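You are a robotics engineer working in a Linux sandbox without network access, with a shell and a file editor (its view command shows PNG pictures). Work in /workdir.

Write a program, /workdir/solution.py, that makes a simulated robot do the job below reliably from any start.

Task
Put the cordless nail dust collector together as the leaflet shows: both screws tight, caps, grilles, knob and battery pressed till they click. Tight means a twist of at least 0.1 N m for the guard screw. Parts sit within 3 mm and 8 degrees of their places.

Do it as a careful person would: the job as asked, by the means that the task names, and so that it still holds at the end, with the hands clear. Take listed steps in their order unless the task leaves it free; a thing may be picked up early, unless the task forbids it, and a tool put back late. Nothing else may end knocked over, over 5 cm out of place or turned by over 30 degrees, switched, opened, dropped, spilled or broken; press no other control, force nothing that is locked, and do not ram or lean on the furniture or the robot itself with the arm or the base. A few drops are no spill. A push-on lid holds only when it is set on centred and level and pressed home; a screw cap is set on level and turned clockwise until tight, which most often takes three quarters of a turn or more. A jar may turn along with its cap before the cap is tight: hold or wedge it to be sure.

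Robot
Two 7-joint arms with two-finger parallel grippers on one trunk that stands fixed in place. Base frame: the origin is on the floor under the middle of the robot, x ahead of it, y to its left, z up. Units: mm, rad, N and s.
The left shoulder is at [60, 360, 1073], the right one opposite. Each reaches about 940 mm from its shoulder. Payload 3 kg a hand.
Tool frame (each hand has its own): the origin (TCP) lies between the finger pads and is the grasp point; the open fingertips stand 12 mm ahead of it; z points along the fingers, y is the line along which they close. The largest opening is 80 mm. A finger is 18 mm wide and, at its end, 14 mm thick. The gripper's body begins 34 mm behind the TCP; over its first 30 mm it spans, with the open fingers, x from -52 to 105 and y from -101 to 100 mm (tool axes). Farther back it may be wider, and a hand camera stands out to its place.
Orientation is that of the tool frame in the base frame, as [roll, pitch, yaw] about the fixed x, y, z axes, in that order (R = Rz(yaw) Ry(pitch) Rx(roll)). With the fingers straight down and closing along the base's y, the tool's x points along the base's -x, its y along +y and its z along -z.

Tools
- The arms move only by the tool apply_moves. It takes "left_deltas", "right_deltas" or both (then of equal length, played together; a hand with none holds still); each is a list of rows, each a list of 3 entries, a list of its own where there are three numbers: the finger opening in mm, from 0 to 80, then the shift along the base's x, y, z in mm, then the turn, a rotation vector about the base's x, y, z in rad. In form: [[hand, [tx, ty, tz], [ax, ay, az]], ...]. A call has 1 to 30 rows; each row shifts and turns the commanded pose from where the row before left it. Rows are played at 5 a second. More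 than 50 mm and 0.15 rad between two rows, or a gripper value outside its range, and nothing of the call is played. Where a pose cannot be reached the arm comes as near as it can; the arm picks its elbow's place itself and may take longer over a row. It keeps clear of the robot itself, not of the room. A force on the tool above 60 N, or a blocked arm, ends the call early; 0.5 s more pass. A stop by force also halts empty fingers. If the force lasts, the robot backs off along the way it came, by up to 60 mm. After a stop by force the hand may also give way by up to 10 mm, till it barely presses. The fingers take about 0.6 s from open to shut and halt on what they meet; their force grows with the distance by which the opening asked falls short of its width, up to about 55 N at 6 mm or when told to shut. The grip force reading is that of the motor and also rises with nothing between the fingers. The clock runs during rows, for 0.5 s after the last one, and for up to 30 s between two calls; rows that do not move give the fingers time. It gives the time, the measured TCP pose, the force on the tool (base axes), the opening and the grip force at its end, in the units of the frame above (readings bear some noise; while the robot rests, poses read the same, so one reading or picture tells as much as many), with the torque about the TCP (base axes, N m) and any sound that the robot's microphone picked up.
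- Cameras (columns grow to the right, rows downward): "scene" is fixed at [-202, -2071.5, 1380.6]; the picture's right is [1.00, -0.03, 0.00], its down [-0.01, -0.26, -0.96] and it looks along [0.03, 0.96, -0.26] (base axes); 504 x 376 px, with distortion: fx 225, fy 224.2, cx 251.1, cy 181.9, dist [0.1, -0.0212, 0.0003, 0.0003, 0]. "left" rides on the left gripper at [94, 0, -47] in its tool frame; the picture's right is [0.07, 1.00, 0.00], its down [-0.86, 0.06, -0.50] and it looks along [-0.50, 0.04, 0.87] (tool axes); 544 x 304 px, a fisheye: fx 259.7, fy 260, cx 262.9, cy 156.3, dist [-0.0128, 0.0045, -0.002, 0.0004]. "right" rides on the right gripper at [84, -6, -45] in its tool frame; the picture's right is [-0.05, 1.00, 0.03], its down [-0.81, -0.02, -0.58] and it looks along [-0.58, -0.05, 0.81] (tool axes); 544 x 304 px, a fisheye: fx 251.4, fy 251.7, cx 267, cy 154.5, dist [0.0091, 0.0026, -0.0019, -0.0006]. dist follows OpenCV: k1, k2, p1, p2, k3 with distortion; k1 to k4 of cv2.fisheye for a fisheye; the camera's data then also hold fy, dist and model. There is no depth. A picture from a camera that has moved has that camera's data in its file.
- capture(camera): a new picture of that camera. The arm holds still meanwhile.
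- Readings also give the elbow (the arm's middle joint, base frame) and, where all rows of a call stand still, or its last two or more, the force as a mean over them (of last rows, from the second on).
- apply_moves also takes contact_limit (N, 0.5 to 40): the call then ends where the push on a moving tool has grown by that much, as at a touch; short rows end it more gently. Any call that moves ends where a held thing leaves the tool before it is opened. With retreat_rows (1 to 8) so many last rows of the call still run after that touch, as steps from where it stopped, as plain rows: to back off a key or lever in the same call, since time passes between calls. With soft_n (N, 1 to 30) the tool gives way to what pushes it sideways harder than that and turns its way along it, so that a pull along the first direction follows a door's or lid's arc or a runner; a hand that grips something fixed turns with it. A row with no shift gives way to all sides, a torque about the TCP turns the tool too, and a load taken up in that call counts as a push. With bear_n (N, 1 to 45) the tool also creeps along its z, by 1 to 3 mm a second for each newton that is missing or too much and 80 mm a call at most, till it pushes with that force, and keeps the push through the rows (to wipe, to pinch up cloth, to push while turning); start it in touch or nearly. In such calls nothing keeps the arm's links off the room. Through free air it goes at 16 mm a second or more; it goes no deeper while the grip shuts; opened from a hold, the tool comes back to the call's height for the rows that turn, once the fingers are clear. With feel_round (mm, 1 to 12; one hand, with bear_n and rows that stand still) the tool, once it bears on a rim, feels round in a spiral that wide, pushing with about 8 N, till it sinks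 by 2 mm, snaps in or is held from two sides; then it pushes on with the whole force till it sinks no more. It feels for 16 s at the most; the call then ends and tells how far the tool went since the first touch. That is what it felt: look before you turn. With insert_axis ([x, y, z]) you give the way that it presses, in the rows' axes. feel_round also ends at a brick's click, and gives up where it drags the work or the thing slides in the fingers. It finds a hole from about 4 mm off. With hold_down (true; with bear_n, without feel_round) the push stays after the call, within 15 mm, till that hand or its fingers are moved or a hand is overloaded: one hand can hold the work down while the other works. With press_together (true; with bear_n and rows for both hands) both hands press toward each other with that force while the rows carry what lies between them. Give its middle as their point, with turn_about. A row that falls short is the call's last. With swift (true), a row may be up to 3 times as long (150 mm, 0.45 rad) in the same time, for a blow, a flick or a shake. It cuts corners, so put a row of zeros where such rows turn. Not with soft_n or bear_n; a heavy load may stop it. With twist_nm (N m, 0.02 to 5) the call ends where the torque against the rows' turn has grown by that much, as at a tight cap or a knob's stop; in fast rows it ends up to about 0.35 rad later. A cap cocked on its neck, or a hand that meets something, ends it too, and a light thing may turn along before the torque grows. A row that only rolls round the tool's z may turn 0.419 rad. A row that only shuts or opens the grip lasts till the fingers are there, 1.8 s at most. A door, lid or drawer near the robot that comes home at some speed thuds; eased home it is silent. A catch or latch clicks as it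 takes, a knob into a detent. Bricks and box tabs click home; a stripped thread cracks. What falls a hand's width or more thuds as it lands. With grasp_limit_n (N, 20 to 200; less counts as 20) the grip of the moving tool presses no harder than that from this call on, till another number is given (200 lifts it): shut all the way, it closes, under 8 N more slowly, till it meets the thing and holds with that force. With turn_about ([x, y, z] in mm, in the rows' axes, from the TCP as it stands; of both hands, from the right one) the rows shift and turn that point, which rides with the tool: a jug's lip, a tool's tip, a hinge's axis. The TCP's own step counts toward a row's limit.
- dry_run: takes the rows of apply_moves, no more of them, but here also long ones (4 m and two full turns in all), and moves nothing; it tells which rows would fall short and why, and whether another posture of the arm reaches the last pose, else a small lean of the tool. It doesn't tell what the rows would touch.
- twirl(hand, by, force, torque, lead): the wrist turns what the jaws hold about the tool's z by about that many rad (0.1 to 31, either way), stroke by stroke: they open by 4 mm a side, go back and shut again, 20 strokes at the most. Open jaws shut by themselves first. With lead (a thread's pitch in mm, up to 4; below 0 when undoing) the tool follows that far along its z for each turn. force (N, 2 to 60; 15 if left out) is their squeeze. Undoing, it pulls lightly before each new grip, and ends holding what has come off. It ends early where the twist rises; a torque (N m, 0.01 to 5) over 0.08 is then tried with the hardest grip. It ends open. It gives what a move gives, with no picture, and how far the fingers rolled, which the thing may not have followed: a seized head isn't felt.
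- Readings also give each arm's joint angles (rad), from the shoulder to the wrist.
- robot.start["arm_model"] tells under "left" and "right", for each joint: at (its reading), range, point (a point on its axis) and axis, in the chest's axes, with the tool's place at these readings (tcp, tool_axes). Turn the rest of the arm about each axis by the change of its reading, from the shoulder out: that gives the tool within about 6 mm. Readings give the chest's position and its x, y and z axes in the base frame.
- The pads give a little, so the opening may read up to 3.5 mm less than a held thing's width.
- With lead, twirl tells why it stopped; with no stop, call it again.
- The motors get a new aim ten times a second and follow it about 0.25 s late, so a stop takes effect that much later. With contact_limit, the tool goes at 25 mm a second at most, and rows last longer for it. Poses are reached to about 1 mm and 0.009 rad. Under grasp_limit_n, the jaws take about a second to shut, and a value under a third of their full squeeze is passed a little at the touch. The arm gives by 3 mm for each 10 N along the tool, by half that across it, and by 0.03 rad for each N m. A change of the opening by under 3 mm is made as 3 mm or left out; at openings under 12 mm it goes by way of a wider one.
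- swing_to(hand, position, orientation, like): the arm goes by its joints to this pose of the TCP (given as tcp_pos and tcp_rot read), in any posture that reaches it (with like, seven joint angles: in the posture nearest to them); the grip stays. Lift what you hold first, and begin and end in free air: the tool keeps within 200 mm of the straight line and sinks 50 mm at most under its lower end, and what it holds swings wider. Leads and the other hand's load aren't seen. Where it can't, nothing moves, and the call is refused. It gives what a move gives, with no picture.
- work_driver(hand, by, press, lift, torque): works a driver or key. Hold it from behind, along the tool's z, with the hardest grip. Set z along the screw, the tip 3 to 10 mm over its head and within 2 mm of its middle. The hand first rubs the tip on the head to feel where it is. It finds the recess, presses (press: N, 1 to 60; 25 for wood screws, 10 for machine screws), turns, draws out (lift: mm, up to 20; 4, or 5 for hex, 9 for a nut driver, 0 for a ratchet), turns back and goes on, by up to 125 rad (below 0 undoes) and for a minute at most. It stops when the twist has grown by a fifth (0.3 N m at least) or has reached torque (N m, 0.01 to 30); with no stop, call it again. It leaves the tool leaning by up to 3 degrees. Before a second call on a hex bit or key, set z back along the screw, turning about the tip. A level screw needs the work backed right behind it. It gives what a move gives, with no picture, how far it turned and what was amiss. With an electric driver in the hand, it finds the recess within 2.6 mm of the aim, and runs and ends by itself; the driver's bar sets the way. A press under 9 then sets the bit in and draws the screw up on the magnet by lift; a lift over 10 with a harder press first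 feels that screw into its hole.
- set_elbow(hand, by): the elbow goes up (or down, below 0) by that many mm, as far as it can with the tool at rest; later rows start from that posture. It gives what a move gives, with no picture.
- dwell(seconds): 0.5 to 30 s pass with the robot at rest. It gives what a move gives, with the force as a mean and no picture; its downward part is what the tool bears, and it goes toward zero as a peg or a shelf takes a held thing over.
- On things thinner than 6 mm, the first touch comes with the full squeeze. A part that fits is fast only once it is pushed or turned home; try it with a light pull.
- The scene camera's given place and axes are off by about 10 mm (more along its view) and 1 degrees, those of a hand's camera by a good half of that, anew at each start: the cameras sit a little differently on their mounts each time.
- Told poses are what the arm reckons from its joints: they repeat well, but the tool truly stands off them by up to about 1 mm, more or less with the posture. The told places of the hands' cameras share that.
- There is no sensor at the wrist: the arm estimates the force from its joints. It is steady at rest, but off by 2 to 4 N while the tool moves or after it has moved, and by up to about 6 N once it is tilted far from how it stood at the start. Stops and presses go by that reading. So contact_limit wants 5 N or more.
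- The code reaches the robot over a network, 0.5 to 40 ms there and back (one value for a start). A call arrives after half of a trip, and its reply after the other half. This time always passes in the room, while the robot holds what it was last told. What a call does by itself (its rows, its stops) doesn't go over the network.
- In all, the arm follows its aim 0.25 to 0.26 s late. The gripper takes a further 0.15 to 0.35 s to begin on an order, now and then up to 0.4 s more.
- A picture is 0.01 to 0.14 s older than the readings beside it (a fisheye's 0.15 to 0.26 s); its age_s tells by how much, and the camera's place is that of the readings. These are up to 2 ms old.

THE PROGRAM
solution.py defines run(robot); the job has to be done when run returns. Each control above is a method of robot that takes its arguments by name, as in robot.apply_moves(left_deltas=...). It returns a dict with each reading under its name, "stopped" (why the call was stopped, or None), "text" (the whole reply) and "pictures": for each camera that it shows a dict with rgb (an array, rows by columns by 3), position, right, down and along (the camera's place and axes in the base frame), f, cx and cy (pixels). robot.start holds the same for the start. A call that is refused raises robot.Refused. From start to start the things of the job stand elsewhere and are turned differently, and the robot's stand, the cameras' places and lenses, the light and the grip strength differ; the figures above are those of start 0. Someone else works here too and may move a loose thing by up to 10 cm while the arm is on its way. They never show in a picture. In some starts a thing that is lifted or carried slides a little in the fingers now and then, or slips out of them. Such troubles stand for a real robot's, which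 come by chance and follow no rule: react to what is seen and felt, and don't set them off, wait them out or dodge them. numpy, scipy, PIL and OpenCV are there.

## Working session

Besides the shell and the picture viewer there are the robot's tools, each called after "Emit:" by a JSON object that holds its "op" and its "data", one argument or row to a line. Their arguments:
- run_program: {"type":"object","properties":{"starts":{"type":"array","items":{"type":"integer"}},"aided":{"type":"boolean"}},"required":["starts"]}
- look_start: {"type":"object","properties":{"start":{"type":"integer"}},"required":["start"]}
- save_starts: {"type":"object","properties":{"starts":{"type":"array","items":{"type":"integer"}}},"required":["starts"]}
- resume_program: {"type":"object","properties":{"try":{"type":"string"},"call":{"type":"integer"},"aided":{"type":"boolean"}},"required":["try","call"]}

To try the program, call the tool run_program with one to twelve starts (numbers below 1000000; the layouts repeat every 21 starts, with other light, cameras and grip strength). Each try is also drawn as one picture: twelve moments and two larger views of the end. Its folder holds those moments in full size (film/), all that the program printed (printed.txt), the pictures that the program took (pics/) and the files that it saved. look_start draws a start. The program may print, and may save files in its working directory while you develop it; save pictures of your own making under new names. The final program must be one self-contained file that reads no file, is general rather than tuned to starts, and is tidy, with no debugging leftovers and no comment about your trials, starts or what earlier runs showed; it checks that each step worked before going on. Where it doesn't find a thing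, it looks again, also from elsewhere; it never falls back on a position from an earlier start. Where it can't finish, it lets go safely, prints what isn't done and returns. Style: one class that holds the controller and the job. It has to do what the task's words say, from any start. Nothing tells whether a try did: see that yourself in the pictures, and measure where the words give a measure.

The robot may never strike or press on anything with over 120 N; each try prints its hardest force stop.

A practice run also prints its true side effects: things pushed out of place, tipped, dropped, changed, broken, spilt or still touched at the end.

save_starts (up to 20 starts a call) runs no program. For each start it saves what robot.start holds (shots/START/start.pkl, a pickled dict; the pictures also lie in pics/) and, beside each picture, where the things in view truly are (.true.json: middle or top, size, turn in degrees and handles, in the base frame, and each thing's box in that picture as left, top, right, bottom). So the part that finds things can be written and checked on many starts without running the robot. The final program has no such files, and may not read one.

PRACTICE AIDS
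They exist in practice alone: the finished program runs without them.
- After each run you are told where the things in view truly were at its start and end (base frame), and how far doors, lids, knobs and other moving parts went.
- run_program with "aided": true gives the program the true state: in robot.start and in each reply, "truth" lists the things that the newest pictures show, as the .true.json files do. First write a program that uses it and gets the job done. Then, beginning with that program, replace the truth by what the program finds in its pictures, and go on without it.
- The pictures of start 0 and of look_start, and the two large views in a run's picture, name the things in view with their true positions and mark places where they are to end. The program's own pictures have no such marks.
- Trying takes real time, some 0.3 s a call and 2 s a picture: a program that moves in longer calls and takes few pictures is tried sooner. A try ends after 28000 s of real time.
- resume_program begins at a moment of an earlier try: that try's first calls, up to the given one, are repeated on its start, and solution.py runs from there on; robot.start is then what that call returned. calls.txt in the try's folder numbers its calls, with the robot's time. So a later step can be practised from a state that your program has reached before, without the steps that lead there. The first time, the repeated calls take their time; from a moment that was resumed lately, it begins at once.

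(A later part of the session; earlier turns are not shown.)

```bash
cd /workdir && cat src/e_job.py
```

```text
# ---------------------------------------------------------------- the controller and the job

PARTS = (FAN, CAP, GUARD, SCREW, FILTER, GRILLE, BATTERY, KNOB, REST)
FLAT_TOPPED = (FILTER, GRILLE, BATTERY, REST)
SEARCH_ORDER = (DRIVER, REST, FAN, BATTERY, FILTER, GUARD, GRILLE, CAP, KNOB, SCREW)
SURVEY = ((-96, 360, 155, 0, 14), (-96, 110, 135, 0, 15), (0, 53, 130, 90, 12), (81, 110, 130, 170, 19), (67, 360, 145, 165, 24))
CLEAR, SURE, LIKELY = .6, .52, .4
ATTEMPTS = 6
THREAD, PITCH = 7, 1
FIRM, TIGHT = .46, .3


def middle_of(part):
    return carry(part.pose, part.kind.form.middle)


def ridge_of(part):
    """The line that a part has to be seen from both sides of, or zero."""
    if part.kind in (CAP, KNOB):
        return np.cross(Z, part.pose[:3, 2])
    return part.pose[:3, :3] @ (Y * (part.kind is REST) + Z * (part.kind is DRIVER))


class Setback(Exception):
    """A step did not go as planned."""


class Assembler:
    """Drives the two arms, keeps track of where everything is, and builds the dust collector."""

    def __init__(self, robot):
        self.robot, self.reading, self.sounds = robot, robot.start, []
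        self.hands = [Record(name=name, side=side, offset=np.zeros(3), correction=np.eye(4), opening=80., load=None,
                             shoulder=robot.start['chest position'] + np.array([60., 360 * side, 0]),
                             parking=shift(600, 520 * side, 1010) @ DOWN) for name, side in SIDE.items()]
        for hand in self.hands:
            hand.aim = self.tool(hand)
            hand.mount = inverse(hand.aim) @ told_pose(robot.start['pictures'][hand.name])
            hand.posture = self.read(hand, 'joint angles')
        self.shoulders = [hand.shoulder for hand in self.hands]
        self.housing = self.board = self.leaflet = None
        self.parts, self.doubts, self.places, self.map = [], {}, {}, Record(key=None)
        self.vanished, self.jammed = [], False
        self.done = []  #D

    # ------------------------------------------------------------ moving

    def read(self, hand, name):
        return np.array(self.reading[f'{hand.name}_{name}'], float)

    def tool(self, hand):
        pose = shift(*self.read(hand, 'tcp_pos') + hand.offset)
        pose[:3, :3] = Rotation.from_euler('xyz', self.read(hand, 'tcp_rot')).as_matrix()
        return pose

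    def rows(self, hand, poses):
        """The rows that lead through the poses. The robot takes them in tenths of a mm."""
        rows = []
        for pose in poses:
            step, swing = (pose - hand.aim)[:3, 3].round(1), np.radians(rotation_of(pose @ inverse(hand.aim))).round(4)
            rows.append([float(hand.opening), step.tolist(), swing.tolist()])
            hand.aim = twist(np.r_[hand.aim[:3, 3] + step, np.degrees(swing)]) @ shift(*-hand.aim[:3, 3]) @ hand.aim
        return rows

    def play(self, *tracks, **options):
        """Plays the rows of one hand or of both. Tells whether they were played to the end."""
        for first in range(0, len(tracks[0][1]), 30):
            self.reading = self.robot.apply_moves(
                **{f'{hand.name}_deltas': rows[first:first + 30] for hand, rows in tracks}, **options)
            text, stopped = self.reading['text'], self.reading['stopped']
            self.sounds += re.findall('snap|click|pop|crack', ' '.join(re.findall('heard:.*', text)))
            if stopped or 'out of reach' in text or 'bear_n' in options:
                for hand, _ in tracks:
                    hand.aim = self.tool(hand)
                if 'left the tool' in text:
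                    self.lose(tracks[0][0])
                return False
        return True

    def lose(self, hand):
        """Notes about where the hand's load has fallen."""
        part, hand.load = hand.load, None
        if part:
            pose = self.tool(hand) @ part.held
            part.pose = shift(0, 0, 5 - headroom(self.terrain(part), 0, carry(pose, part.kind.form.middle))) @ pose
        raise Setback('it slipped out of the fingers')

    def move(self, hand, *goals, stride=48.):
        """Goes through free air by way of the goals and comes to rest. Tells whether the tool got there."""
        rows = [row for goal in (*goals, goals[-1]) for row in self.rows(hand, steps(hand.aim, goal, stride))]
        self.play((hand, rows))
        error = inverse(goals[-1]) @ self.tool(hand)
        hand.aim = hand.aim @ twist(.35 * untwist(inverse(hand.aim) @ self.tool(hand)))
        hand.unloaded = self.read(hand, 'ft_force')
        return length(error[:3, 3]) < 5 and length(rotation_of(error)) < 2.5

    def lower(self, hand, distance, stride=5., limit=8, up=Z):
        """Goes straight down until the tool meets something. Tells how much of the distance is left."""
        goal = shift(*-distance * up) @ hand.aim
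        if not self.play((hand, self.rows(hand, steps(hand.aim, goal, stride))), contact_limit=limit):
            hand.aim = shift(*up * (up @ (hand.aim - goal)[:3, 3])) @ goal
        return up @ (self.tool(hand) - goal)[:3, 3]

    def lift(self, hand, distance, up=Z):
        self.play((hand, self.rows(hand, steps(hand.aim, shift(*distance * up) @ hand.aim, 12))))

    def press(self, hand, force, deepest, ease=True):
        """Pushes down until the force is reached, something clicks or the tool is at the deepest height.

        The arm stretches outward under the load, so the push is aimed a little toward its shoulder.
        Tells the lowest height that the tool reached.
        """
        inward = unit((hand.shoulder - hand.aim[:3, 3]) * (1, 1, 0))
        begun, heard, push = hand.aim, len(self.sounds), np.zeros(3)
        while push[2] < force - 2 and len(self.sounds) == heard and self.tool(hand)[2, 3] > deepest and (begun - hand.aim)[2, 3] < 70:
            step = np.clip((force - push[2]) / 3, 1, 4) * (.19 * inward - Z) + np.clip(push * (.12, .12, 0), -1, 1)
            if not self.play((hand, self.rows(hand, [shift(*step) @ hand.aim]))):
                break
            push = self.read(hand, 'ft_force') - hand.unloaded
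        reached = self.tool(hand)[2, 3]
        if ease:
            self.play((hand, self.rows(hand, steps(hand.aim, shift(0, 0, reached - begun[2, 3]) @ begun, 10))))
        return reached

    def set_fingers(self, hand, opening, **options):
        hand.opening = min(opening, 80)
        self.play((hand, self.rows(hand, [hand.aim] * 2)), **options)

    def fly(self, hand, goal):
        points = np.vstack([BODY, finger_points(self.read(hand, 'width')), finger_points(hand.opening)])
        load, floor, stride = np.zeros((0, 3)), self.ceiling(), 48
        if hand.load:
            load, floor, stride = carry(hand.load.held, hand.load.kind.form.sparse), self.board[2, 3] + BOARD + 27, 25
        return self.move(hand, *flight(self.terrain(), hand.shoulder, hand.aim, goal, points, load, floor), stride=stride)

    def unwind(self, hand):
        """Brings the arm to its parking place in its first posture."""
        raised = shift(0, 0, max(self.ceiling() + 215 - hand.aim[2, 3], 0)) @ hand.aim
        for tool in (raised, shift(*raised[:3, 3]) @ DOWN, hand.parking):
            self.move(hand, *route(hand.shoulder, hand.aim, tool)[::4])
            with suppress(self.robot.Refused):
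                self.reading = self.robot.swing_to(hand=hand.name, position=hand.parking[:3, 3].tolist(),
                                                   orientation=[np.pi, 0, np.pi], like=hand.posture.tolist())
                hand.aim = self.tool(hand)
                return
        raise Setback('the arm is stuck')

    def park(self, hand):
        if length((hand.aim - hand.parking)[:3, 3]) > 10:
            if not self.fly(hand, hand.parking) or np.abs(self.read(hand, 'joint angles') - hand.posture).max() > 1.5:
                self.unwind(hand)

    def travel(self, hand, goal, alone=True):
        """Takes the hand over all things to the goal, with the other hand out of the way."""
        if alone:
            self.park(self.other(hand))
        if not self.fly(hand, goal):
            self.unwind(hand)
            if not self.fly(hand, goal):
                raise Setback('the arm does not get there')

    @staticmethod
    def feasible(plan):
        if not np.isfinite(plan.cost):
            raise Setback('no hand can get at it')
        return plan

    def other(self, hand):
        return self.hands[hand is self.hands[0]]

    # ------------------------------------------------------------ what stands where

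    def assembly(self):
        """The shape of the housing with the parts that are on it."""
        return joined([(SHAPES['housing'], np.zeros(3))] + [(p.kind.form, p.seat[:3, 3]) for p in self.parts if p.fitted])

    def loose(self, *without):
        away = [id(part) for part in (*without, *(hand.load for hand in self.hands))]
        return [part for part in self.parts if not part.fitted and id(part) not in away]

    def things(self, *without):
        fixed = [(self.assembly(), self.housing), (SHAPES['blocks'], self.board), (SHAPES['leaflet'], self.leaflet)]
        return [(form, pose) for form, pose in fixed if pose is not None] + [(p.kind.form, p.pose) for p in self.loose(*without)]

    def terrain(self, *without):
        things = self.things(*without) + [(SHAPES['board'], self.board)] if self.board is not None else []
        key = [(form.hull.sum(), pose.round(1).tolist()) for form, pose in things]
        if key != self.map.key:
            self.map = Record(key=key, terrain=make_terrain(things, self.board[2, 3] + TABLE if things else 0))
        return self.map.terrain

    def bare_board(self):
        return make_terrain([(SHAPES['board'], self.board)], self.board[2, 3] + TABLE)

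    def drawn(self):
        """How far the board has been drawn toward the robot."""
        return (inverse(self.board) @ self.places['board'])[0, 3]

    def ceiling(self):
        """A height that no loose part reaches."""
        return self.shoulders[0][2] - 150 if self.board is None else self.board[2, 3] + 8

    # ------------------------------------------------------------ looking

    def look(self, hand):
        picture = self.robot.capture(camera=hand.name)['pictures'][hand.name]
        return make_view(picture, hand, self.read(hand, 'width'))

    def look_from(self, hand, tool, alone=True):
        hand.opening = 80
        self.travel(hand, tool, alone)
        return self.look(hand)

    def overview(self):
        """Finds the housing roughly."""
        for hand, y in ((self.hands[1], -130), (self.hands[0], 60), (self.hands[1], -300), (self.hands[0], 250)):
            view = self.look_from(hand, shift(560, y, hand.shoulder[2] - 15) @ DOWN)
            fit = find_housing(view, hand.shoulder[2] - 300)
            note('overview', fit.share, fit.pose[:3, 3])  #D
            if fit.share > .4:
                self.housing = self.board = levelled(fit.pose)
                self.leaflet = find_leaflet([view], self.housing)
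                return
        raise Setback('the housing is not to be seen')

    def look_around(self, hand):
        """Pictures of the hand's half of the board from the front, the side and the back."""
        tools = [self.board @ shift(x, y * hand.side, z) @ turn(Z, -yaw * hand.side) @ turn(Y, pitch) @ DOWN
                 for x, y, z, yaw, pitch in SURVEY]
        return [self.look_from(hand, within_reach(self.terrain(), hand.shoulder, tool)) for tool in tools]

    def touch(self, point, hands, leeway=5):
        """Sets the shut fingertips of one of the hands down on the point. Tells that hand, and the height that it feels."""
        plan = pressing(self.terrain(), [h.shoulder for h in hands], point, [h.aim for h in hands])
        hand = hands[self.feasible(plan).arm]
        hand.opening = 0
        self.travel(hand, shift(0, 0, leeway + 15) @ plan.choice)
        if self.lower(hand, leeway + 12) < 2:
            self.lower(hand, 9, stride=1.2, limit=6)
        return hand, point[2] + (self.tool(hand) - plan.choice)[2, 3]

    def survey(self):
        """Measures the housing with each hand, sets both to the same frame, and finds all other things."""
        self.overview()
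        views = []
        for hand in self.hands[::-1]:
            own = [self.look_from(hand, self.board @ shift(-170, 150 * hand.side, 250) @ DOWN)] + self.look_around(hand)
            self.housing = calibrate(own, self.housing)[0]
            note('calibrated', hand.name, housing=self.housing)  #D
            level = self.touch(carry(self.housing, (-62, 90 * hand.side, 0)), [hand])[1]
            felt = abs(level - self.housing[2, 3]) < 4
            self.housing, hand.correction = calibrate(own, self.housing, level if felt else None)
            note('felt', hand.name, housing=self.housing)  #D
            if views:
                hand.offset = (self.board - self.housing)[:3, 3]
                hand.aim = shift(*hand.offset) @ hand.aim
            self.housing = self.board = shift(*hand.offset) @ self.housing
            views += [altered(view, camera=shift(*hand.offset) @ view.camera) for view in own]
        self.leaflet = find_leaflet(views, self.housing)
        note('leaflet', (inverse(self.housing) @ self.leaflet)[:3, 3])  #D
        self.places['board'] = self.board
        self.take_stock(views)

    def find_housing_again(self, views, height=.4):
        """Follows the housing, which stands loose on the board. Tells its pose as these views show it."""
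        for span, enough in ((5, .5), (36, .36), (105, .45)):
            fit = follow(views, self.assembly(), self.housing, (span, span, 0), spread(min(span / 3, 30), 1), (3, 3, height, .05, .05, 1))
            note('housing', span, fit.share, untwist(inverse(self.housing) @ fit.pose), housing=fit.pose)  #D
            if fit.share > enough:
                self.housing = shift(0, 0, (self.board - fit.pose)[2, 3]) @ levelled(fit.pose)
                return levelled(fit.pose)
        raise Setback('the housing is not where it was')

    def look_again(self):
        """Looks over the whole board and finds everything anew."""
        views = [view for hand in sorted(self.hands, key=lambda hand: hand.aim[2, 3]) for view in self.look_around(hand)]
        self.find_housing_again(views[1:4] + views[6:9])
        poses = sweep(views, SHAPES['blocks'], [self.board @ turn(Z, a) for a in spread(2, .5)], lattice(spread(20, 1), spread(8, 1), [0]), 2)
        self.board = levelled(best_fit(views, SHAPES['board'], poses, (3, 3, .001, .001, .001, 1), screens=self.things()[:1]).pose)
        note('board', board=self.board)  #D
        self.take_stock(views)

    def inspect(self, kind, spot, part=None):
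        """The best fit of a part of the kind at the spot, seen from near, with the views that were taken."""
        ridge = ridge_of(part) if part else np.zeros(3)
        plan = self.feasible(viewpoints(self.terrain(), self.shoulders, spot, kind.form.radius, self.ceiling(), ridge))
        views, things = [self.look_from(self.hands[plan.arm], tool) for tool in plan.choice], self.things(part)
< truncated lines 290-613 >
...s the part down from above, and feels and listens whether it is home."""
        kind, top = part.kind, carry(self.housing @ part.seat, part.kind.height * Z)
        hand, level = self.touch(top, self.hands, kind.entry)
        proud = level - top[2]
        home = self.tool(hand)[2, 3] - proud
        if self.unclicked(kind) or kind in (FILTER, REST):
            proud = self.press(hand, 54 if kind.clicks else 30, home - 5) - home
        if proud > 1:
            proud = self.press(hand, 30 if kind is CAP else 48, home + .3) - home
        note('pressed', proud, self.sounds)  #D
        self.move(hand, shift(0, 0, 30) @ hand.aim)
        if not -4.5 < proud < 2:
            self.miss(part)
        if self.unclicked(kind):
            raise Setback('it has not clicked')

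    def mount(self, kind, number):
        """Fetches a part of the kind and makes it fast in the seat of that number."""
        seat = kind.seats[number - 1]
        part = next((part for part in self.parts if part.kind is kind
                     and (part.fitted == number or not part.fitted and not self.jammed and self.sits_in(part, seat))), None)
        if part is None:
            for other in self.loose():
                if other.kind is not kind and (np.abs(carry(inverse(self.housing), middle_of(other))[:2]) < (80, 120)).all():
                    self.set_aside(other, middle_of(other))
            parts, goal = self.available(kind), self.goal(kind, seat)
            part = min(parts, key=lambda part: len(parts) > 1 and min(self.plan(part, goal).cost, 40)
                       - middle_of(part) @ (0, np.sign(seat[1, 3]) / 200, .3))
            hand, landing = self.fetch(part, goal)
            self.jammed = False
            self.insert(hand, levelled(inverse(self.housing) @ landing))
            self.check_seat(part, hand, seat)
        if not part.fitted:
            part.fitted, part.seat = number, seat
        if kind is SCREW:
            self.run_down(part)
        elif kind is not FAN:
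            self.press_home(part)

    # ------------------------------------------------------------ the screws

    def roll(self, hand, angle, sink):
        """Rolls the wrist clockwise while it sinks, opens the fingers, and rolls back above the guard's collars."""
        start, end, shares = hand.aim, shift(0, 0, -sink) @ hand.aim, np.linspace(0, 1, int(angle / 23.6) + 2)
        self.play((hand, self.rows(hand, [shift(0, 0, -sink * share) @ start @ turn(Z, angle * share) for share in shares[1:]])))
        self.set_fingers(hand, 17)
        self.play((hand, self.rows(hand, [shift(0, 0, 7) @ end @ turn(Z, angle * share) for share in (1, *shares[::-1], 0)])))
        self.lower(hand, 7)

    def run_down(self, screw):
        """Turns the screw down with the fingers until its head lies on the guard.

        The fingers open only where they stand alongside the guard's collars.
        """
        for tolerance, squeeze in ((.45, 20), (.45, 30), (1, 40), (1, 40)):
            point = carry(self.housing, (*screw.seat[:2, 3], SCREW.height - THREAD))
            hand = min(self.hands, key=lambda hand: length(point - hand.shoulder))
            proud = self.touch(point, [hand], 10)[1] - point[2] if screw.seat[2, 3] else THREAD - 1
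            note('proud', proud)  #D
            if proud < -2.5 or proud > THREAD + 2:
                self.miss(screw)
            if proud < tolerance:
                return
            yaws = [yaw for yaw in easy_yaw(hand.shoulder, point) + spread(141, 3) if abs(turn(Z, yaw)[:, 1] @ self.housing[:, 1]) < .67]
            hand.opening, screw.seat = 19, shift(*screw.seat[:2, 3], -THREAD)
            self.travel(hand, shift(*point + (proud + 9.3 + 16) * Z) @ turn(Z, yaws[-1]) @ DOWN)
            if self.lower(hand, 16, stride=3, limit=6) > 2:
                self.lift(hand, 20)
                raise Setback('the fingers met something')
            gain = PITCH * np.ptp(yaws) / 360
            for _ in np.arange(proud, -1 if proud > 2 else -.3, -gain):
                self.set_fingers(hand, 0, grasp_limit_n=squeeze)
                if abs(self.read(hand, 'width') - 10) > 2.5:
                    break
                self.roll(hand, np.ptp(yaws), gain * (self.tool(hand)[2, 3] > point[2] + 9.9))
            self.let_go(hand)
        raise Setback('it does not turn down')

    def head_of(self, screw):
        return self.housing @ screw.seat @ shift(0, 0, SCREW.height)

    def aim_driver(self, hand, screw, bearing):
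        """Brings the screwdriver's tip over the screw while the other hand watches. Tells the tool's poses for a stroke."""
        driver, watcher = hand.load, self.other(hand)
        head = self.head_of(screw)
        stroke = inverse(self.housing) @ self.feasible(driver_stroke(self.terrain(), hand.shoulder, head, driver.held, bearing)).choice
        self.travel(hand, self.housing @ shift(0, 0, 22) @ stroke[0] @ inverse(driver.held))
        first, second = self.feasible(onlooking(self.terrain(), watcher.shoulder, head[:3, 3], hand.aim)).choice
        views = [self.look_from(watcher, first, alone=False)]
        self.move(watcher, second)
        views.append(self.look(watcher))
        self.park(watcher)
        tool = self.tool(hand)
        poses = [tool @ turn(X, a) @ turn(Y, b) @ driver.held for a in spread(6, 1.2) for b in spread(14, 1.2)]
        poses = sweep(views, DRIVER.form, poses, lattice(spread(5, .6), spread(5, .6), spread(9, 1.5)), 6)
        fit = best_fit(views, DRIVER.form, poses, (5, 5, 3, 3, 3, .1), reaches=(2, 1.5))
        note('tip', fit.share, (fit.pose - tool @ driver.held)[:3, 3], rotation_of(fit.pose @ inverse(tool @ driver.held)), driver=fit.pose)  #D
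        if fit.share < LIKELY:
            raise Setback('the screwdriver has slid in the fingers')
        driver.held = inverse(tool) @ fit.pose
        return self.find_housing_again(views, height=3) @ stroke @ inverse(driver.held)

    def torque_at(self, hand, tool):
        """Takes the tool to the pose. Tells the torque about the vertical, in N m; each reading is rather noisy."""
        self.play((hand, self.rows(hand, steps(hand.aim, tool))))
        return self.read(hand, 'moment')[2]

    def drive(self, hand, stroke):
        """Sets the screwdriver into the screw, makes the stroke and turns back. Tells whether the screw came tight."""
        self.move(hand, shift(0, 0, 14) @ stroke[0])
        self.lower(hand, 22, stride=2, limit=6)
        self.press(hand, 12, stroke[0][2, 3] - 8, ease=False)
        pressed, passed = shift(*(hand.aim - stroke[0])[:3, 3]), [stroke[0]]
        torques = [self.torque_at(hand, hand.aim) for _ in range(4)]
        for tool in (tool for ends in itertools.pairwise(stroke) for tool in steps(*ends)):
            torques.append(self.torque_at(hand, pressed @ tool))
            passed.append(tool)
            if np.mean(torques[-3:]) - np.convolve(torques[-18:], [.25] * 4, 'valid').min() > FIRM or self.reading['stopped']:
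                break
        self.torque_at(hand, pressed @ steps(passed[-1], passed[-2], swing=3)[0])
        self.lift(hand, 14)
        free = [self.torque_at(hand, shift(0, 0, 4) @ hand.aim) for _ in range(4)]
        note('twists', ' '.join('%.2f' % t for t in torques), self.read(hand, 'joint angles'), 'free %.2f' % np.mean(free), 'net %.2f' % (np.mean(torques[-3:]) - np.mean(free)))  #D
        self.move(hand, *shift(0, 0, 24) @ passed[::-1])
        return np.mean(torques[-3:]) - np.mean(free) > TIGHT

    def tighten(self):
        """Tightens both screws with the screwdriver, which the hand holds crosswise."""
        driver, slack = self.available(DRIVER)[0], [part for part in self.parts if part.kind is SCREW and not part.tight]
        if 'driver' not in self.places:
            self.locate(driver)
            self.places['driver'] = inverse(self.board) @ driver.pose
        if slack:
            hand = self.fetch(driver, stop(self.head_of(slack[0]), seat=True))[0]
            for screw in slack:
                for bearing in (55, 55, 35, 55, 15, 55):
                    screw.tight = screw.tight or self.drive(hand, self.aim_driver(hand, screw, bearing))
                if not screw.tight:
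                    raise Setback('a screw does not come tight')
            self.put_down(hand, self.board @ self.places['driver'])

    def lay_back_driver(self):
        """Makes sure that the screwdriver lies where it lay."""
        driver, place = self.available(DRIVER)[0], self.board @ self.places['driver']
        for _ in range(3):
            self.locate(driver)
            if length(middle_of(driver) - carry(place, DRIVER.form.middle)) < 22 and angle_between(driver.pose[:3, 2], place[:3, 2]) < 16:
                return
            self.set_down(*self.fetch(driver, stop(place)), place)
        raise Setback('the screwdriver does not stay in its place')

    # ------------------------------------------------------------ bringing the work within reach

    def rides(self, part):
        """Whether the part lies on the board rather than on the table."""
        return inside(SHAPES['board'], self.board, [[*middle_of(part)[:2], self.board[2, 3] + BOARD - 5]])[0]

    def follow_board(self, motion):
        for part in filter(self.rides, self.loose()):
            part.pose = motion @ part.pose
        self.board = motion @ self.board
        return motion

    def shove(self, direction, distance):
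        """Pushes with both hands, stopping short of a hard push. Tells how far they got.

        An arm that pushes outward also bears down, so that push is aimed a little upward.
        """
        starts, aimed, gone, pushes = [hand.aim for hand in self.hands], 0, 0, [0]
        while gone < distance - 1 and min(pushes[-4:]) < 48 and aimed < distance + 30:
            aimed += min((54 - pushes[-1]) / 4, 7, distance + 2 - gone)
            step = shift(*aimed * direction + .25 * pushes[-1] * (direction[0] > 0) * Z)
            self.play(*[(hand, self.rows(hand, steps(hand.aim, step @ start))) for hand, start in zip(self.hands, starts)])
            gone = np.mean([(self.tool(hand) - start)[:3, 3] @ direction for hand, start in zip(self.hands, starts)])
            pushes.append(max(length(self.read(hand, 'ft_force') - hand.unloaded) for hand in self.hands))
            if self.reading['stopped']:
                break
        return gone

    def slide_board(self, distance):
        """Pushes the board away from the robot, or toward it, by its two blocks."""
        blocks, way = SHAPES['blocks'].solids[::-1], np.sign(distance)
        tools = [self.clear_for(lambda other: pushing(self.terrain(other), hand.shoulder, self.board, block, way),
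                                carry(self.board, block.hull.mean(0))).choice for hand, block in zip(self.hands, blocks)]
        for hand, tool in zip(self.hands, tools):
            hand.opening = 0
            self.travel(hand, shift(0, 0, 40) @ tool, alone=hand is self.hands[0])
            if self.lower(hand, 40) > 3:
                raise Setback('the fingers met something')
        gone = way * max(self.shove(way * self.board[:3, 0], abs(distance) + 7) - 7, 0)
        self.housing = self.follow_board(shift(*self.board[:3, 0] * gone)) @ self.housing
        for step in (-4 * way * self.board[:3, 0], 50 * Z):
            self.play(*[(hand, self.rows(hand, steps(hand.aim, shift(*step) @ self.tool(hand), 15))) for hand in self.hands])
        reckoned = self.housing
        self.find_housing_again([self.look_from(self.hands[1], self.housing @ shift(-100, y, 160) @ DOWN) for y in (-70, 20)])
        self.follow_board(self.housing @ inverse(reckoned))
        note('slid', gone)  #D
        if abs(gone - distance) > 12:
            raise Setback('the board does not slide')

    def push_board_back(self):
        if abs(self.drawn()) > 12:
            self.slide_board(self.drawn())

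    def pick_costs(self, part, terrain, shoulders):
        return (picks(part.kind, terrain, shoulders, part.pose)[0] + [grip.cost for grip in GRIPS[part.kind.name]]).min(1)

    def before_board(self, distance):
        """The parts that the board would push along the table if it were drawn nearer by the distance, or that might roll off it."""
        hulls = [(part, carry(inverse(self.board) @ part.pose, part.kind.form.hull)) for part in self.loose()]
        return [part for part, hull in hulls if distance and part.kind is not DRIVER and (
            ((hull[:, 0] < -168) & (hull[:, 0] > -185 - distance) & (hull[:, 2] < BOARD - 5)).any()
            or part.kind in (REST, SCREW) and self.rides(part) and hull[:, 0].mean() - part.kind.height < -170)]

    def draw_board(self):
        """Draws the board nearer if parts or seats lie at the end of the arms' reach. Tells how far."""
        distances = np.array([d for d in (0, 18, 30, 50, 70, 90, 110, 128) if d + self.drawn() < 130 or not d])
        shoulders = [shoulder + (d - 6) * self.board[:3, 0] for d in distances for shoulder in self.shoulders]
        costs = np.interp(distances, (0, 90, 130), (0, 3, 9)) + 6 * (distances > 0) + [4 * len(self.before_board(d)) for d in distances]
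        for part in filter(self.rides, self.loose()):
            if length((middle_of(part) - self.shoulders)[:, :2]).min() > 730:
                costs += np.minimum(self.pick_costs(part, self.terrain(part), shoulders), 40).reshape(-1, 2).min(1)
        for seat in SCREW.seats + KNOB.seats + BATTERY.seats:
            tool = self.housing @ shift(*seat[:2, 3], 30) @ DOWN
            efforts = np.reshape([strain(self.terrain(), shoulder, tool[None]) for shoulder in shoulders], (-1, 2)).min(1)
            costs += np.minimum(efforts, 5 if seat[0, 3] > 50 else 40)
        distance = distances[costs.argmin()]
        note('draw', distance, costs, *self.before_board(distance))  #D
        if distance:
            for part in self.before_board(distance):
                self.set_aside(part, carry(self.board, (-90, 310, BOARD)))
            self.slide_board(-distance)
        return distance

    def free_hemmed_parts(self):
        """Moves parts away from the housing that the parts put in before them would keep the hand from."""
        for part in self.loose():
            if part.kind in PARTS[3:] and (np.abs(carry(inverse(self.housing), middle_of(part))[:2]) < (200, 230)).all():
                earlier = [(kind.form, self.housing @ seat) for kind in PARTS[:PARTS.index(part.kind)] for seat in kind.seats]
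                fixed = self.things(*self.parts) + [(SHAPES['board'], self.board)]
                now, later = (self.pick_costs(part, make_terrain(things, self.board[2, 3] + TABLE), self.shoulders).min()
                              for things in (fixed, fixed + earlier))
                note('hemmed?', part, now, later)  #D
                if later > now + 6:
                    self.set_aside(part, middle_of(part))
```

```bash
cd /workdir && sed -n 286,616p src/e_job.py
```

```text
        """The best fit of a part of the kind at the spot, seen from near, with the views that were taken."""
        ridge = ridge_of(part) if part else np.zeros(3)
        plan = self.feasible(viewpoints(self.terrain(), self.shoulders, spot, kind.form.radius, self.ceiling(), ridge))
        views, things = [self.look_from(self.hands[plan.arm], tool) for tool in plan.choice], self.things(part)
        fit = examine(kind, views, self.board, things, self.bare_board(), spot, 9 if kind.small else 20)
        if fit.share < CLEAR:
            taken = [p.fitted for p in self.parts if p.kind is kind]
            seats = [self.housing @ seat for number, seat in enumerate(kind.seats, 1) if number not in taken]
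            fit = max(altered(fit, evidence=1.15 * fit.evidence),
                      examine(kind, views, self.board, things, self.terrain(part), spot, 20),
                      *[fit_in_seat(kind, views, seat, things) for seat in seats if length((seat[:3, 3] - spot)[:2]) < 20],
                      key=lambda fit: fit.evidence)
        doubtful = fit.share < CLEAR or settled(kind, fit.pose, self.board) is fit.pose
        if doubtful and not kind.small and purity(kind, views, fit.pose) > .3:
            fit = fit_askew(kind, views, things, fit)
        if kind is BATTERY:
            fit.pose = label_up(views, fit.pose, things)
        note('inspect', fit.share, **{kind.name: fit.pose})  #D
        return altered(fit, views=views)

    def spots_below(self, kind, views, count):
        area = (PLAN[..., 0] > self.drawn() - 211) | (np.abs(PLAN[..., :2]) < (172, 442)).all(-1)
        area &= carry(inverse(self.leaflet) @ self.board, PLAN)[..., 2] > 0
        return likely_spots(kind, views, self.board, self.things(), area, count)

    def spots_on_housing(self, kind, views, count):
        others = self.things()[1:] + [(kind.form, self.housing @ p.seat) for p in self.parts if p.kind is kind and p.fitted]
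        area = (np.abs(PLAN[..., :2]) < (100, 140)).all(-1)
        return likely_spots(kind, views, self.housing @ shift(0, 0, -BOARD), others, area, count)

    def glance(self, kind, views, former):
        """The pose of a new part of the kind, if the views show one plainly. former: where such parts were before."""
        spots, terrain = [] if kind.form.shiny else former + self.spots_below(kind, views, 6 if kind.small else 2), self.bare_board()
        fits = [examine(kind, views, self.board, self.things(), terrain, spot, 9 if kind.small else 20) for spot in spots]
        gone = [middle_of(part) for part in self.vanished if part.kind is kind]
        fits = sorted((fit for fit in fits if all(length(carry(fit.pose, kind.form.middle) - spot) > 15 for spot in gone)),
                      key=lambda fit: -fit.evidence)
        note('find', kind, *[f.share for f in fits], *[versus(kind.name, f.pose, sum((v.truth for v in views), [])) for f in fits[:1]])  #D
        return fits[0].pose if fits and fits[0].share > SURE else None

    def search(self, kind, views, former):
        """The pose of a new part of the kind, if a close look at the likely spots finds one."""
        best, tried = Record(pose=None, share=LIKELY), []
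        while best.share < SURE and len(tried) < (9 if kind.small else 4):
            lists = [former] + [spots(kind, views, len(tried) + 3) for spots in (self.spots_below, self.spots_on_housing)]
            ranking = [(rank + handicap + min([length(spot - old) / 50 for old in former] + [4]), spot)
                       for spots, handicap in zip(lists, (0, 0, 2 if former else 7)) for rank, spot in enumerate(spots)
                       if all(length(spot - old) > 12 for old in tried)]
            if not ranking:
                break
            tried.append(min(ranking, key=lambda entry: entry[0])[1])
            with suppress(Setback):
                fit = self.inspect(kind, tried[-1])
                best, views = max(best, fit, key=lambda fit: fit.share), views + fit.views
        return best.pose

    def missing(self):
        return [kind for kind in SEARCH_ORDER if sum(part.kind is kind for part in self.parts) < max(len(kind.seats), 1)]

    def take_stock(self, views):
        """Finds all loose parts: first those in plain sight, then those that take a search."""
        former, self.parts = self.loose(), [part for part in self.parts if part.fitted]
        for finder in (self.glance, self.search):
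            for kind in SEARCH_ORDER:
                while any(kind is other for other in self.missing()):
                    pose = finder(kind, views, [middle_of(old) for old in former if old.kind is kind and all(
                        length(middle_of(old) - middle_of(part)) > 10 for part in self.loose() if part.kind is kind)])
                    if pose is None:
                        break
                    self.parts.append(Record(kind=kind, pose=settled(kind, pose, self.board), fitted=None, missed=False, tight=False))

    def count_parts(self):
        for kind in SEARCH_ORDER:
            self.available(kind)

    def available(self, kind):
        if any(kind is other for other in self.missing()):
            raise Setback(f'a {kind.name} is nowhere to be seen')
        return [part for part in self.loose() if part.kind is kind]

    def locate(self, part):
        """Measures where the part lies; a second time if it turns out to lie another way."""
        for _ in range(2):
            fit, ridge = self.inspect(part.kind, middle_of(part), part), ridge_of(part)
            if fit.share < LIKELY:
                self.vanished.append(part)
                raise Setback('it is no longer there')
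            part.pose = settled(part.kind, fit.pose, self.board)
            if abs(ridge_of(part) @ ridge) > length(ridge_of(part)) - .4:
                break

    def see_load(self, hand, views):
        """Measures how the part sits between the fingers."""
        part, form = hand.load, hand.load.kind.form
        views = [altered(v, camera=inverse(v.tool) @ v.camera, screens=[(v.screens[0][0], np.eye(4))]) for v in views]
        fit = refine(views, form, part.held, (2, .5, .5, 1, 3, 1))
        if fit.extent > 20 and fit.share < .6:
            poses = sweep(views, form, [turn(Y, a) @ part.held for a in spread(24, 4)], lattice(spread(10, .6), [0], spread(10, .6)), 3)
            slid = best_fit(views, form, poses, (2, .5, 2, 1, 3, 1))
            note('  slid?', fit.share, slid.share, untwist(slid.pose @ inverse(part.held)))  #D
            fit = slid if slid.share > max(fit.share + .15, LIKELY) and slid.evidence > fit.evidence else fit
        note('held', fit.share, int(fit.extent), carry(fit.pose, form.middle) - carry(part.held, form.middle), rotation_of(fit.pose @ inverse(part.held)), **{part.kind.name: self.tool(hand) @ fit.pose})  #D
        if fit.share > .25:
            part.held = fit.pose

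    # ------------------------------------------------------------ picking and placing

    def pick(self, part, hop):
        """Takes the part as the hop says. Tells the hand."""
        hand, grip, pose = self.hands[hop.arm], hop.grip, hop.start
        tool, form = pose @ grip.tool, part.kind.form
        self.doubts[part.kind.name][hop.arm, hop.way] += 5
        up = way_out(tool)
        hand.opening = min(grip.width + SPARE + angle_between(pose[:3, 2], part.pose[:3, 2]) / 3, 80)
        self.travel(hand, shift(*32 * up) @ tool)
        there = refine([self.look(hand)], form, part.pose, (2, 2, .5, .5, .5, 2), screens=nearby(self.things(part), pose[:3, 3], 150))
        note('pick', part, hand, tool, there.share, int(there.extent), (there.pose - part.pose)[:3, 3], **{part.kind.name: pose})  #D
        if there.extent > 25 and there.share < .3:
            raise Setback('it is no longer there')
        if self.lower(hand, 32, up=up) > 3.5:
            self.lift(hand, 25, up)
            raise Setback('the fingers met something')
        self.set_fingers(hand, 0, grasp_limit_n=200)
        if abs(self.read(hand, 'width') + 1 - grip.width) > (4 if hop.stop.seat else min(grip.width - 3, 8)):
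            self.let_go(hand)
            raise Setback('the grip missed')
        part.held = twist(untwist(inverse(self.tool(hand)) @ tool) * (1, 0, 1, 0, 1, 0)) @ inverse(grip.tool)
        hand.load, part.pose = part, pose
        self.doubts[part.kind.name][hop.arm, hop.way] -= 4
        self.lift(hand, 24)
        return hand

    def let_go(self, hand, nudge=None):
        hand.load = None
        self.set_fingers(hand, max(self.read(hand, 'width') + SPARE, 16))
        if nudge is not None:
            self.move(hand, shift(*nudge) @ hand.aim, stride=4)
        self.lift(hand, 24, way_out(hand.aim))

    def set_down(self, hand, landing, pose):
        """Lowers the load to its landing and lets it go, so that it comes to rest at the pose.

        The wrist rest takes a nudge to tip over.
        """
        self.travel(hand, shift(0, 0, 28) @ landing @ inverse(hand.load.held))
        if self.lower(hand, 24) > 3 or self.lower(hand, 4.5, stride=1.5, limit=6) > 7:
            self.lift(hand, 20)
            raise Setback('the spot is taken')
        hand.load.pose = pose
        self.let_go(hand, 46 * np.cross(np.cross(landing[:3, 2], pose[:3, 2]), Z) if hand.load.kind is REST else None)

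    def put_down(self, hand, wanted):
        """Sets the load down at the wanted pose if the hand can, or else on a free spot."""
        kind, terrain = hand.load.kind, self.terrain()
        options = [(landing @ spin, s) for s in [stop(wanted)] + relays(kind, terrain, self.board)
                   for landing in s.landings for spin in (kind.spins if s.pose is wanted else HALF_TURNS)]
        landings = np.array([landing for landing, _ in options])
        costs = appraise(terrain, [hand.shoulder], landings @ inverse(hand.load.held), np.full(len(options), self.read(hand, 'width')),
                         carry_each(landings, kind.form.hull)[..., 2].min(1) - 3)
        landing, place = self.feasible(cheapest(costs + [2 * s.cost for _, s in options], options)).choice
        self.set_down(hand, landing, place.pose)

    def plan(self, part, goal, aside=False, avoid=None, without=None):
        """The next hop of the part on its way to the goal."""
        kind, terrain = part.kind, self.terrain(part, without)
        doubts = self.doubts.setdefault(kind.name, np.zeros((2, len(GRIPS[kind.name]))))
        hop = next_hop(kind, terrain, self.shoulders, part.pose, goal, [], doubts, aside)
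        if hop.cost > RELAY_COST + 3:
            stops = [s for s in relays(kind, terrain, self.board)
                     if avoid is None or length(carry(s.pose, kind.form.hull) - avoid).min() > 70]
            hop = next_hop(kind, terrain, self.shoulders, part.pose, goal, stops, doubts, aside)
        note('plan', part, hop.cost, self.hands[hop.arm], hop.way, 'direct' if hop.stop is goal else carry(inverse(self.board), hop.end[:3, 3]).round(), hop.start @ hop.grip.tool, hop.end @ hop.grip.tool)  #D
        return hop

    def goal(self, kind, seat):
        """Where the fingers take a part. They cannot follow a grille down beside the guard's tab."""
        return stop(self.housing @ seat @ shift(0, 0, 3 * (kind is GRILLE)), seat=True)

    def set_aside(self, part, avoid, *waiting):
        """Moves a part to a free spot of the board, away from the point to avoid. The waiting parts stay put."""
        self.loosen(part)
        goal = self.goal(part.kind, part.kind.seats[0])
        hop = self.clear_for(lambda other: self.plan(part, goal, True, avoid, other), middle_of(part), part, *waiting)
        self.set_down(self.pick(part, hop), hop.end, hop.stop.pose)

    def drag(self, part):
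        """Drags the part a little toward more room with the shut fingertips. Tells whether that was possible."""
        plan = dragging(part.kind, self.terrain(part), self.shoulders, part.pose, self.board)
        note('drag', part, plan.cost, plan.choice)  #D
        if np.isfinite(plan.cost):
            top, stroke = carry(part.pose, part.kind.form.balance), plan.choice * (18 if part.kind in FLAT_TOPPED else 9)
            hand = self.touch(top - headroom(self.terrain(), 4, top) * Z - stroke / 3, self.hands)[0]
            self.press(hand, 8, self.tool(hand)[2, 3] - 3, ease=False)
            self.play((hand, self.rows(hand, steps(hand.aim, shift(*stroke) @ hand.aim, 3))), contact_limit=15)
            self.lift(hand, 30)
            part.pose = shift(*stroke / 2) @ part.pose
            self.locate(part)
        return np.isfinite(plan.cost)

    def ungraspable(self, part, *without):
        return np.isinf(self.pick_costs(part, self.terrain(part, *without), self.shoulders)).all()

    def loosen(self, part, may_draw=False):
        """Finds the part anew, and gives it room if fixed things or the screwdriver keep the hands from it."""
        self.locate(part)
        movable = [other for other in self.parts if other.kind is not DRIVER]
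        for _ in range(10):
            if not self.ungraspable(part, *movable):
                break
            if may_draw and self.draw_board():
                raise Setback('it lay out of reach')
            if not self.drag(part):
                break

    def clear_for(self, planner, point, *waiting):
        """The planner's plan; a part near the point that rules it out is first set aside."""
        def distance(other):
            return length(carry(other.pose, other.kind.form.hull) - point).min()

        plan = planner(None)
        if not np.isfinite(plan.cost) and len(waiting) < 3:
            others = sorted((other for other in self.loose(*waiting) if other.kind is not DRIVER), key=distance)[:3]
            culprits = [other for other in others if np.isfinite(planner(other).cost)]
            for other in (culprits or [other for other in others if distance(other) < 60])[:1]:
                self.set_aside(other, point, *waiting)
                plan = planner(None)
        return self.feasible(plan)

    def hand_over(self, giver):
        """Passes the wrist rest to the other hand, which takes it from the opposite side. Tells that hand."""
        part, taker, back = giver.load, self.other(giver), shift(0, 0, -90)
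        across = part.held @ shift(0, 0, 42) @ turn(X, 180) @ inverse(part.held)
        place = giver.shoulder * X + (500, 0, self.ceiling() + 190)
        offer, tool = self.feasible(meeting(self.terrain(), [giver.shoulder, taker.shoulder], place, across)).choice
        self.travel(giver, offer)
        taker.opening = 70
        self.travel(taker, tool @ back, alone=False)
        if self.lower(taker, 90, up=-tool[:3, 2]) < 3:
            self.set_fingers(taker, 0, grasp_limit_n=200)
        if abs(self.read(taker, 'width') - REST.breadth) < 4:
            part.held, taker.load = inverse(self.tool(taker)) @ self.tool(giver) @ part.held, part
        free = giver if taker.load else taker
        free.load = None
        self.set_fingers(free, 70)
        self.move(free, free.aim @ back, stride=20)
        return self.other(free)

    def fetch(self, part, goal):
        """Takes the part with a grip that leads to the goal, regripping as needed. Tells the hand and the landing."""
        for _ in range(6):
            self.loosen(part, may_draw=True)
            on_its_back = part.kind is REST and part.pose[2, 2] < -.7
            hop = self.clear_for(lambda other: self.plan(part, stop(part.pose) if on_its_back else goal, without=other),
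                                 carry(part.pose, part.kind.form.balance), part)
            hand = self.pick(part, hop)
            if hop.stop is goal:
                return hand, hop.end
            if on_its_back:
                self.put_down(self.hand_over(hand), part.pose)
            else:
                self.set_down(hand, hop.end, hop.stop.pose)
        raise Setback('it does not come to lie the right way')

    # ------------------------------------------------------------ putting parts in

    def insert(self, hand, seat):
        """Sets the load into its seat, which is given in the housing's frame, and lets it go."""
        part, kind = hand.load, hand.load.kind
        entry = kind.entry + (kind.seats[0] - seat)[2, 3]
        self.sounds.clear()

        def tool_at(height):
            return housing @ shift(0, 0, height) @ seat @ inverse(part.held)

        def outside():
            return (self.tool(hand) - tool_at(entry - 2.5))[2, 3] > 0

        for _ in range(3):
            housing, views = self.housing, []
            self.travel(hand, tool_at(entry + 30))
            for height in (6, 3):
                views.append(self.look(hand))
                self.see_load(hand, views)
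                housing = self.find_housing_again([altered(v, screens=[*v.screens, (kind.form, v.tool @ part.held)]) for v in views])
                if not np.isfinite(crowding(self.terrain(), tool_at(4)[None], self.read(hand, 'width')[None] - 4)):
                    raise Setback('it has slid in the fingers')
                self.move(hand, tool_at(entry + height), stride=12)
            self.lower(hand, entry + 4, stride=2, limit=7)
            note('lowered', (self.tool(hand) - tool_at(0))[:3, 3], 'of', entry)  #D
            if (outside() or kind not in (FAN, GUARD, SCREW)) and not self.sounds:
                self.press(hand, 10 if kind is SCREW else 24 if kind is FILTER else 16, tool_at(-1)[2, 3])
                note('pushed', (self.tool(hand) - tool_at(0))[:3, 3])  #D
            if outside():
                self.play((hand, self.rows(hand, [hand.aim] * 3)), bear_n=12, feel_round=3, insert_axis=[0, 0, -1])
                note('felt round', (self.tool(hand) - tool_at(0))[:3, 3])  #D
            if not outside():
                part.pose = housing @ seat
                return self.let_go(hand)
            self.lift(hand, 12)
        raise Setback('it does not go in')

    def sits_in(self, part, seat):
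        """Whether the part lies in the seat, or on its way into it."""
        kind, pose = part.kind, inverse(self.housing @ seat) @ part.pose
        return (length(pose[:2, 3]) < 3 and pose[2, 3] < kind.entry + 1.5 and angle_between(pose[:3, 2], Z) < 12
                and (kind.turned or abs(pose[1, 0]) < .1))

    def check_seat(self, part, hand, seat):
        """Looks whether the part that the hand has just let go is in the seat."""
        view, form = self.look(hand), part.kind.form
        part.pose = self.find_housing_again([altered(view, screens=[*view.screens, (form, self.housing @ seat)])]) @ seat
        fit = fit_in_seat(part.kind, [view], part.pose, self.things()[:1])
        note('seated', fit.share, int(fit.extent), untwist(inverse(part.pose) @ fit.pose), **{part.kind.name: part.pose})  #D
        part.pose = fit.pose
        if fit.extent > 20 and (fit.share < .25 or not self.sits_in(part, seat)):
            raise Setback('it is not in its seat')

    def miss(self, part):
        """A part that is not felt in its seat has to be taken anew if that happens twice."""
        self.jammed = part.missed
        part.fitted, part.missed = None if part.missed else part.fitted, not part.missed
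        raise Setback('it is not in its seat')

    def unclicked(self, kind):
        return kind.clicks and self.sounds[-1:] not in (['snap'], ['click'])

    def press_home(self, part):
        """Presses the part down from above, and feels and listens whether it is home."""
        kind, top = part.kind, carry(self.housing @ part.seat, part.kind.height * Z)
        hand, level = self.touch(top, self.hands, kind.entry)
        proud = level - top[2]
```

```bash
cd /workdir && cat src/f_run.py && cat dev/t24.py dev/m_stress.py dev/m_only.py dev/m_three.py dev/build.py
```

```text
    # ------------------------------------------------------------ the job

    def empty_hands(self):
        """Puts whatever a hand holds back where it was taken, or else on a free spot."""
        for hand in self.hands:
            with suppress(Setback, self.robot.Refused):
                if hand.load and self.read(hand, 'width') < 2:
                    self.lose(hand)
                if hand.load:
                    self.put_down(hand, hand.load.pose)
            with suppress(Setback):
                if hand.load:
                    self.lower(hand, 300)
                    self.let_go(hand)

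    def persist(self, step, *arguments):
        """Does a step; after a setback, takes a new look at everything and tries again."""
        for attempt in range(ATTEMPTS):
            try:
                if attempt and self.places:
                    self.look_again()
                return step(*arguments)
            except (Setback, self.robot.Refused) as setback:
                note('SETBACK', setback)  #D
                reason = setback
                self.empty_hands()
        raise Setback(reason)

    def work_through(self, tasks):
        for number, (name, *step) in enumerate(tasks):
            if name in self.done: continue  #D
            checkpoint(self, name)  #D
            try:
                self.doubts.clear()
                self.persist(*step)
            except Setback as setback:
                return print(f'Stopped because {setback}. Not done:', ', '.join(task[0] for task in tasks[number:]))
            self.done.append(name)  #D

    def work(self):
        tasks = [('find the housing', self.survey), ('find the parts', self.count_parts),
                 ('draw the board nearer', self.draw_board), ('make room', self.free_hemmed_parts)]
        for kind in PARTS:
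            tasks += [(f'fit {kind.name} {number + 1}', self.mount, kind, number + 1) for number in range(len(kind.seats))]
            if kind is SCREW:
                tasks += [('tighten the screws', self.tighten), ('lay the screwdriver back', self.lay_back_driver)]
        self.work_through(tasks)
        if self.places:
            self.work_through([('push the board back', self.push_board_back)])
        self.work_through([(f'take the {hand.name} hand away', self.park, hand) for hand in self.hands])


def run(robot):
    Assembler(robot).work()
"""dry planning of the whole job: t24.py layout.. | run:call"""
exec(open('/workdir/dev/off.py').read())
import io
class Dry(Assembler):
    def locate(s,p): pass
    def pick(s,part,hop):
        hand=s.hands[hop.arm]; hand.load=part; part.held=inverse(hop.grip.tool); l=[angle_between((p@hop.grip.tool)[:3,2],-Z) for p in (hop.start,hop.end)]
        if not hop.stop.seat or hop.cost>5.5: out.append('%s%s%.0f(%.0f,%.0f)%s'%(part.kind.name[:3],'LR'[hop.arm],hop.cost,*l,'' if hop.stop.seat else '>'))
        return hand
    def insert(s,hand,seat): hand.load=None
    def check_seat(s,*a): pass
    def set_down(s,hand,landing,pose): hand.load.pose=pose; hand.load=None
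    def press_home(s,p): pass
    def run_down(s,p): p.seat=shift(*p.seat[:2,3],-THREAD)
    def look_again(s): pass
    def survey(s): pass
    def park(s,h): pass
    def read(s,h,n): return np.array(33.) if n=='width' else Assembler.read(s,h,n)
    def drive(s,h,stroke): return True
    def aim_driver(s,h,screw,b): out.append('d%.0f'%driver_stroke(s.terrain(),h.shoulder,s.head_of(screw),h.load.held,b).cost)
    def persist(s,step,*a):
        try: step(*a)
        except Setback as e: out.append('FAIL:%s:%s'%(a[0].name if a else step.__name__,str(e)[:7])); dump(state(s),'dev/stock99.pk'); raise
    def slide_board(s,distance):
        for hand,block in zip(s.hands,SHAPES['blocks'].solids[::-1]): s.clear_for(lambda o:pushing(s.terrain(o),hand.shoulder,s.board,block,np.sign(distance)),carry(s.board,block.hull.mean(0)))
        S=shift(*s.board[:3,0]*distance); s.housing=s.follow_board(S)@s.housing; out.append('[%d]'%distance)
checkpoint=inspect=lambda *a:0
for n in sys.argv[1:]:
    a=restore('runs/%s/ck%04d.pk'%(n.split(':')[0],int(n.split(':')[1])) if ':' in n else 'dev/stock%s.pk'%n); a.__class__=Dry; DEV.log=io.StringIO(); out=[]; t0=time.time(); a.work(); print(n,'%.0fs'%(time.time()-t0),*out,flush=True)
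    if os.environ.get('V'): print(DEV.log.getvalue())
show(tile([],1))
"""practice of the recovery: the fingers open once in each task while carrying; no screwing"""
ATTEMPTS=5
ST=Record(left=0,rng=None,fails=[])
_move=Assembler.move
def _m(self,hand,*goals,stride=48.):
    if hand.load and stride==25 and ST.left:
        ST.left-=1
        poses=[p for a,b in zip((hand.aim,*goals),goals) for p in steps(a,b,stride)]; k=int(ST.rng.uniform(.05,.95)*len(poses))
        rows=self.rows(hand,poses[:k]); hand.opening=min(self.read(hand,'width')+10,80); rows+=self.rows(hand,(poses+poses[-1:]*3)[k:k+3])
        self.play((hand,rows)); note('DROP',hand.load,k,len(poses),carry(inverse(self.housing),hand.aim[:3,3])); self.lose(hand)
    return _move(self,hand,*goals,stride=stride)
Assembler.move=_m
Assembler.run_down=lambda self,s:None
_w=Assembler.work_through
def _wt(self,tasks):
    ST.rng=ST.rng or np.random.default_rng(int(time.time()*1000)%100000+os.getpid())
    for t in tasks:
        if 'tighten' in t[0] or 'screwdriver' in t[0]: continue
        ST.left=t[0].startswith('fit')*(1+('screw' in t[0])); _w(self,[t]); ST.left=0
        if t[0] not in self.done:
            ST.fails.append(t[0])
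            if len(ST.fails)>2 or any(k in t[0] for k in ('find','fan','guard')): return
Assembler.work_through=_wt
exec(open('/workdir/dev/m_three.py').read())
_w=Assembler.work_through
def _wt(self,tasks): return _w(self,[t for t in tasks if any(k in t[0] for k in ONLY+['find the','hand away'])])
Assembler.work_through=_wt
ONLY=['rest']
ATTEMPTS=3
class Halt(Exception): pass
_persist=Assembler.persist
def _p(self,*a):
    try: return _persist(self,*a)
    except Setback as e: print('HALT',e); checkpoint(self,'halt'); raise Halt()
Assembler.persist=_p
def MAIN(a):
    with suppress(Halt):
        if DEV.calls and globals().get('LOOK'): a.look_again()
        a.work()
"""build.py final | build.py [main.py] [try call]"""
import sys,glob,re
src=''.join(open(f).read() for f in sorted(glob.glob('/workdir/src/*.py'))); a=sys.argv[1:]
if a==['final']: src=re.sub(r'(?m)^.*  #D\n','',src)
else:
    src+=open('/workdir/dev/wrap.py').read()
    if a and a[0].endswith('.py'): src+=open(a.pop(0)).read()
    if a: src+='RESUME=%r\n'%[(t,int(c)) for t,c in zip(a[::2],a[1::2])]
compile(src,'solution.py','exec'); open('/workdir/solution.py','w').write(src); print(src.count('\n'),'lines')
```

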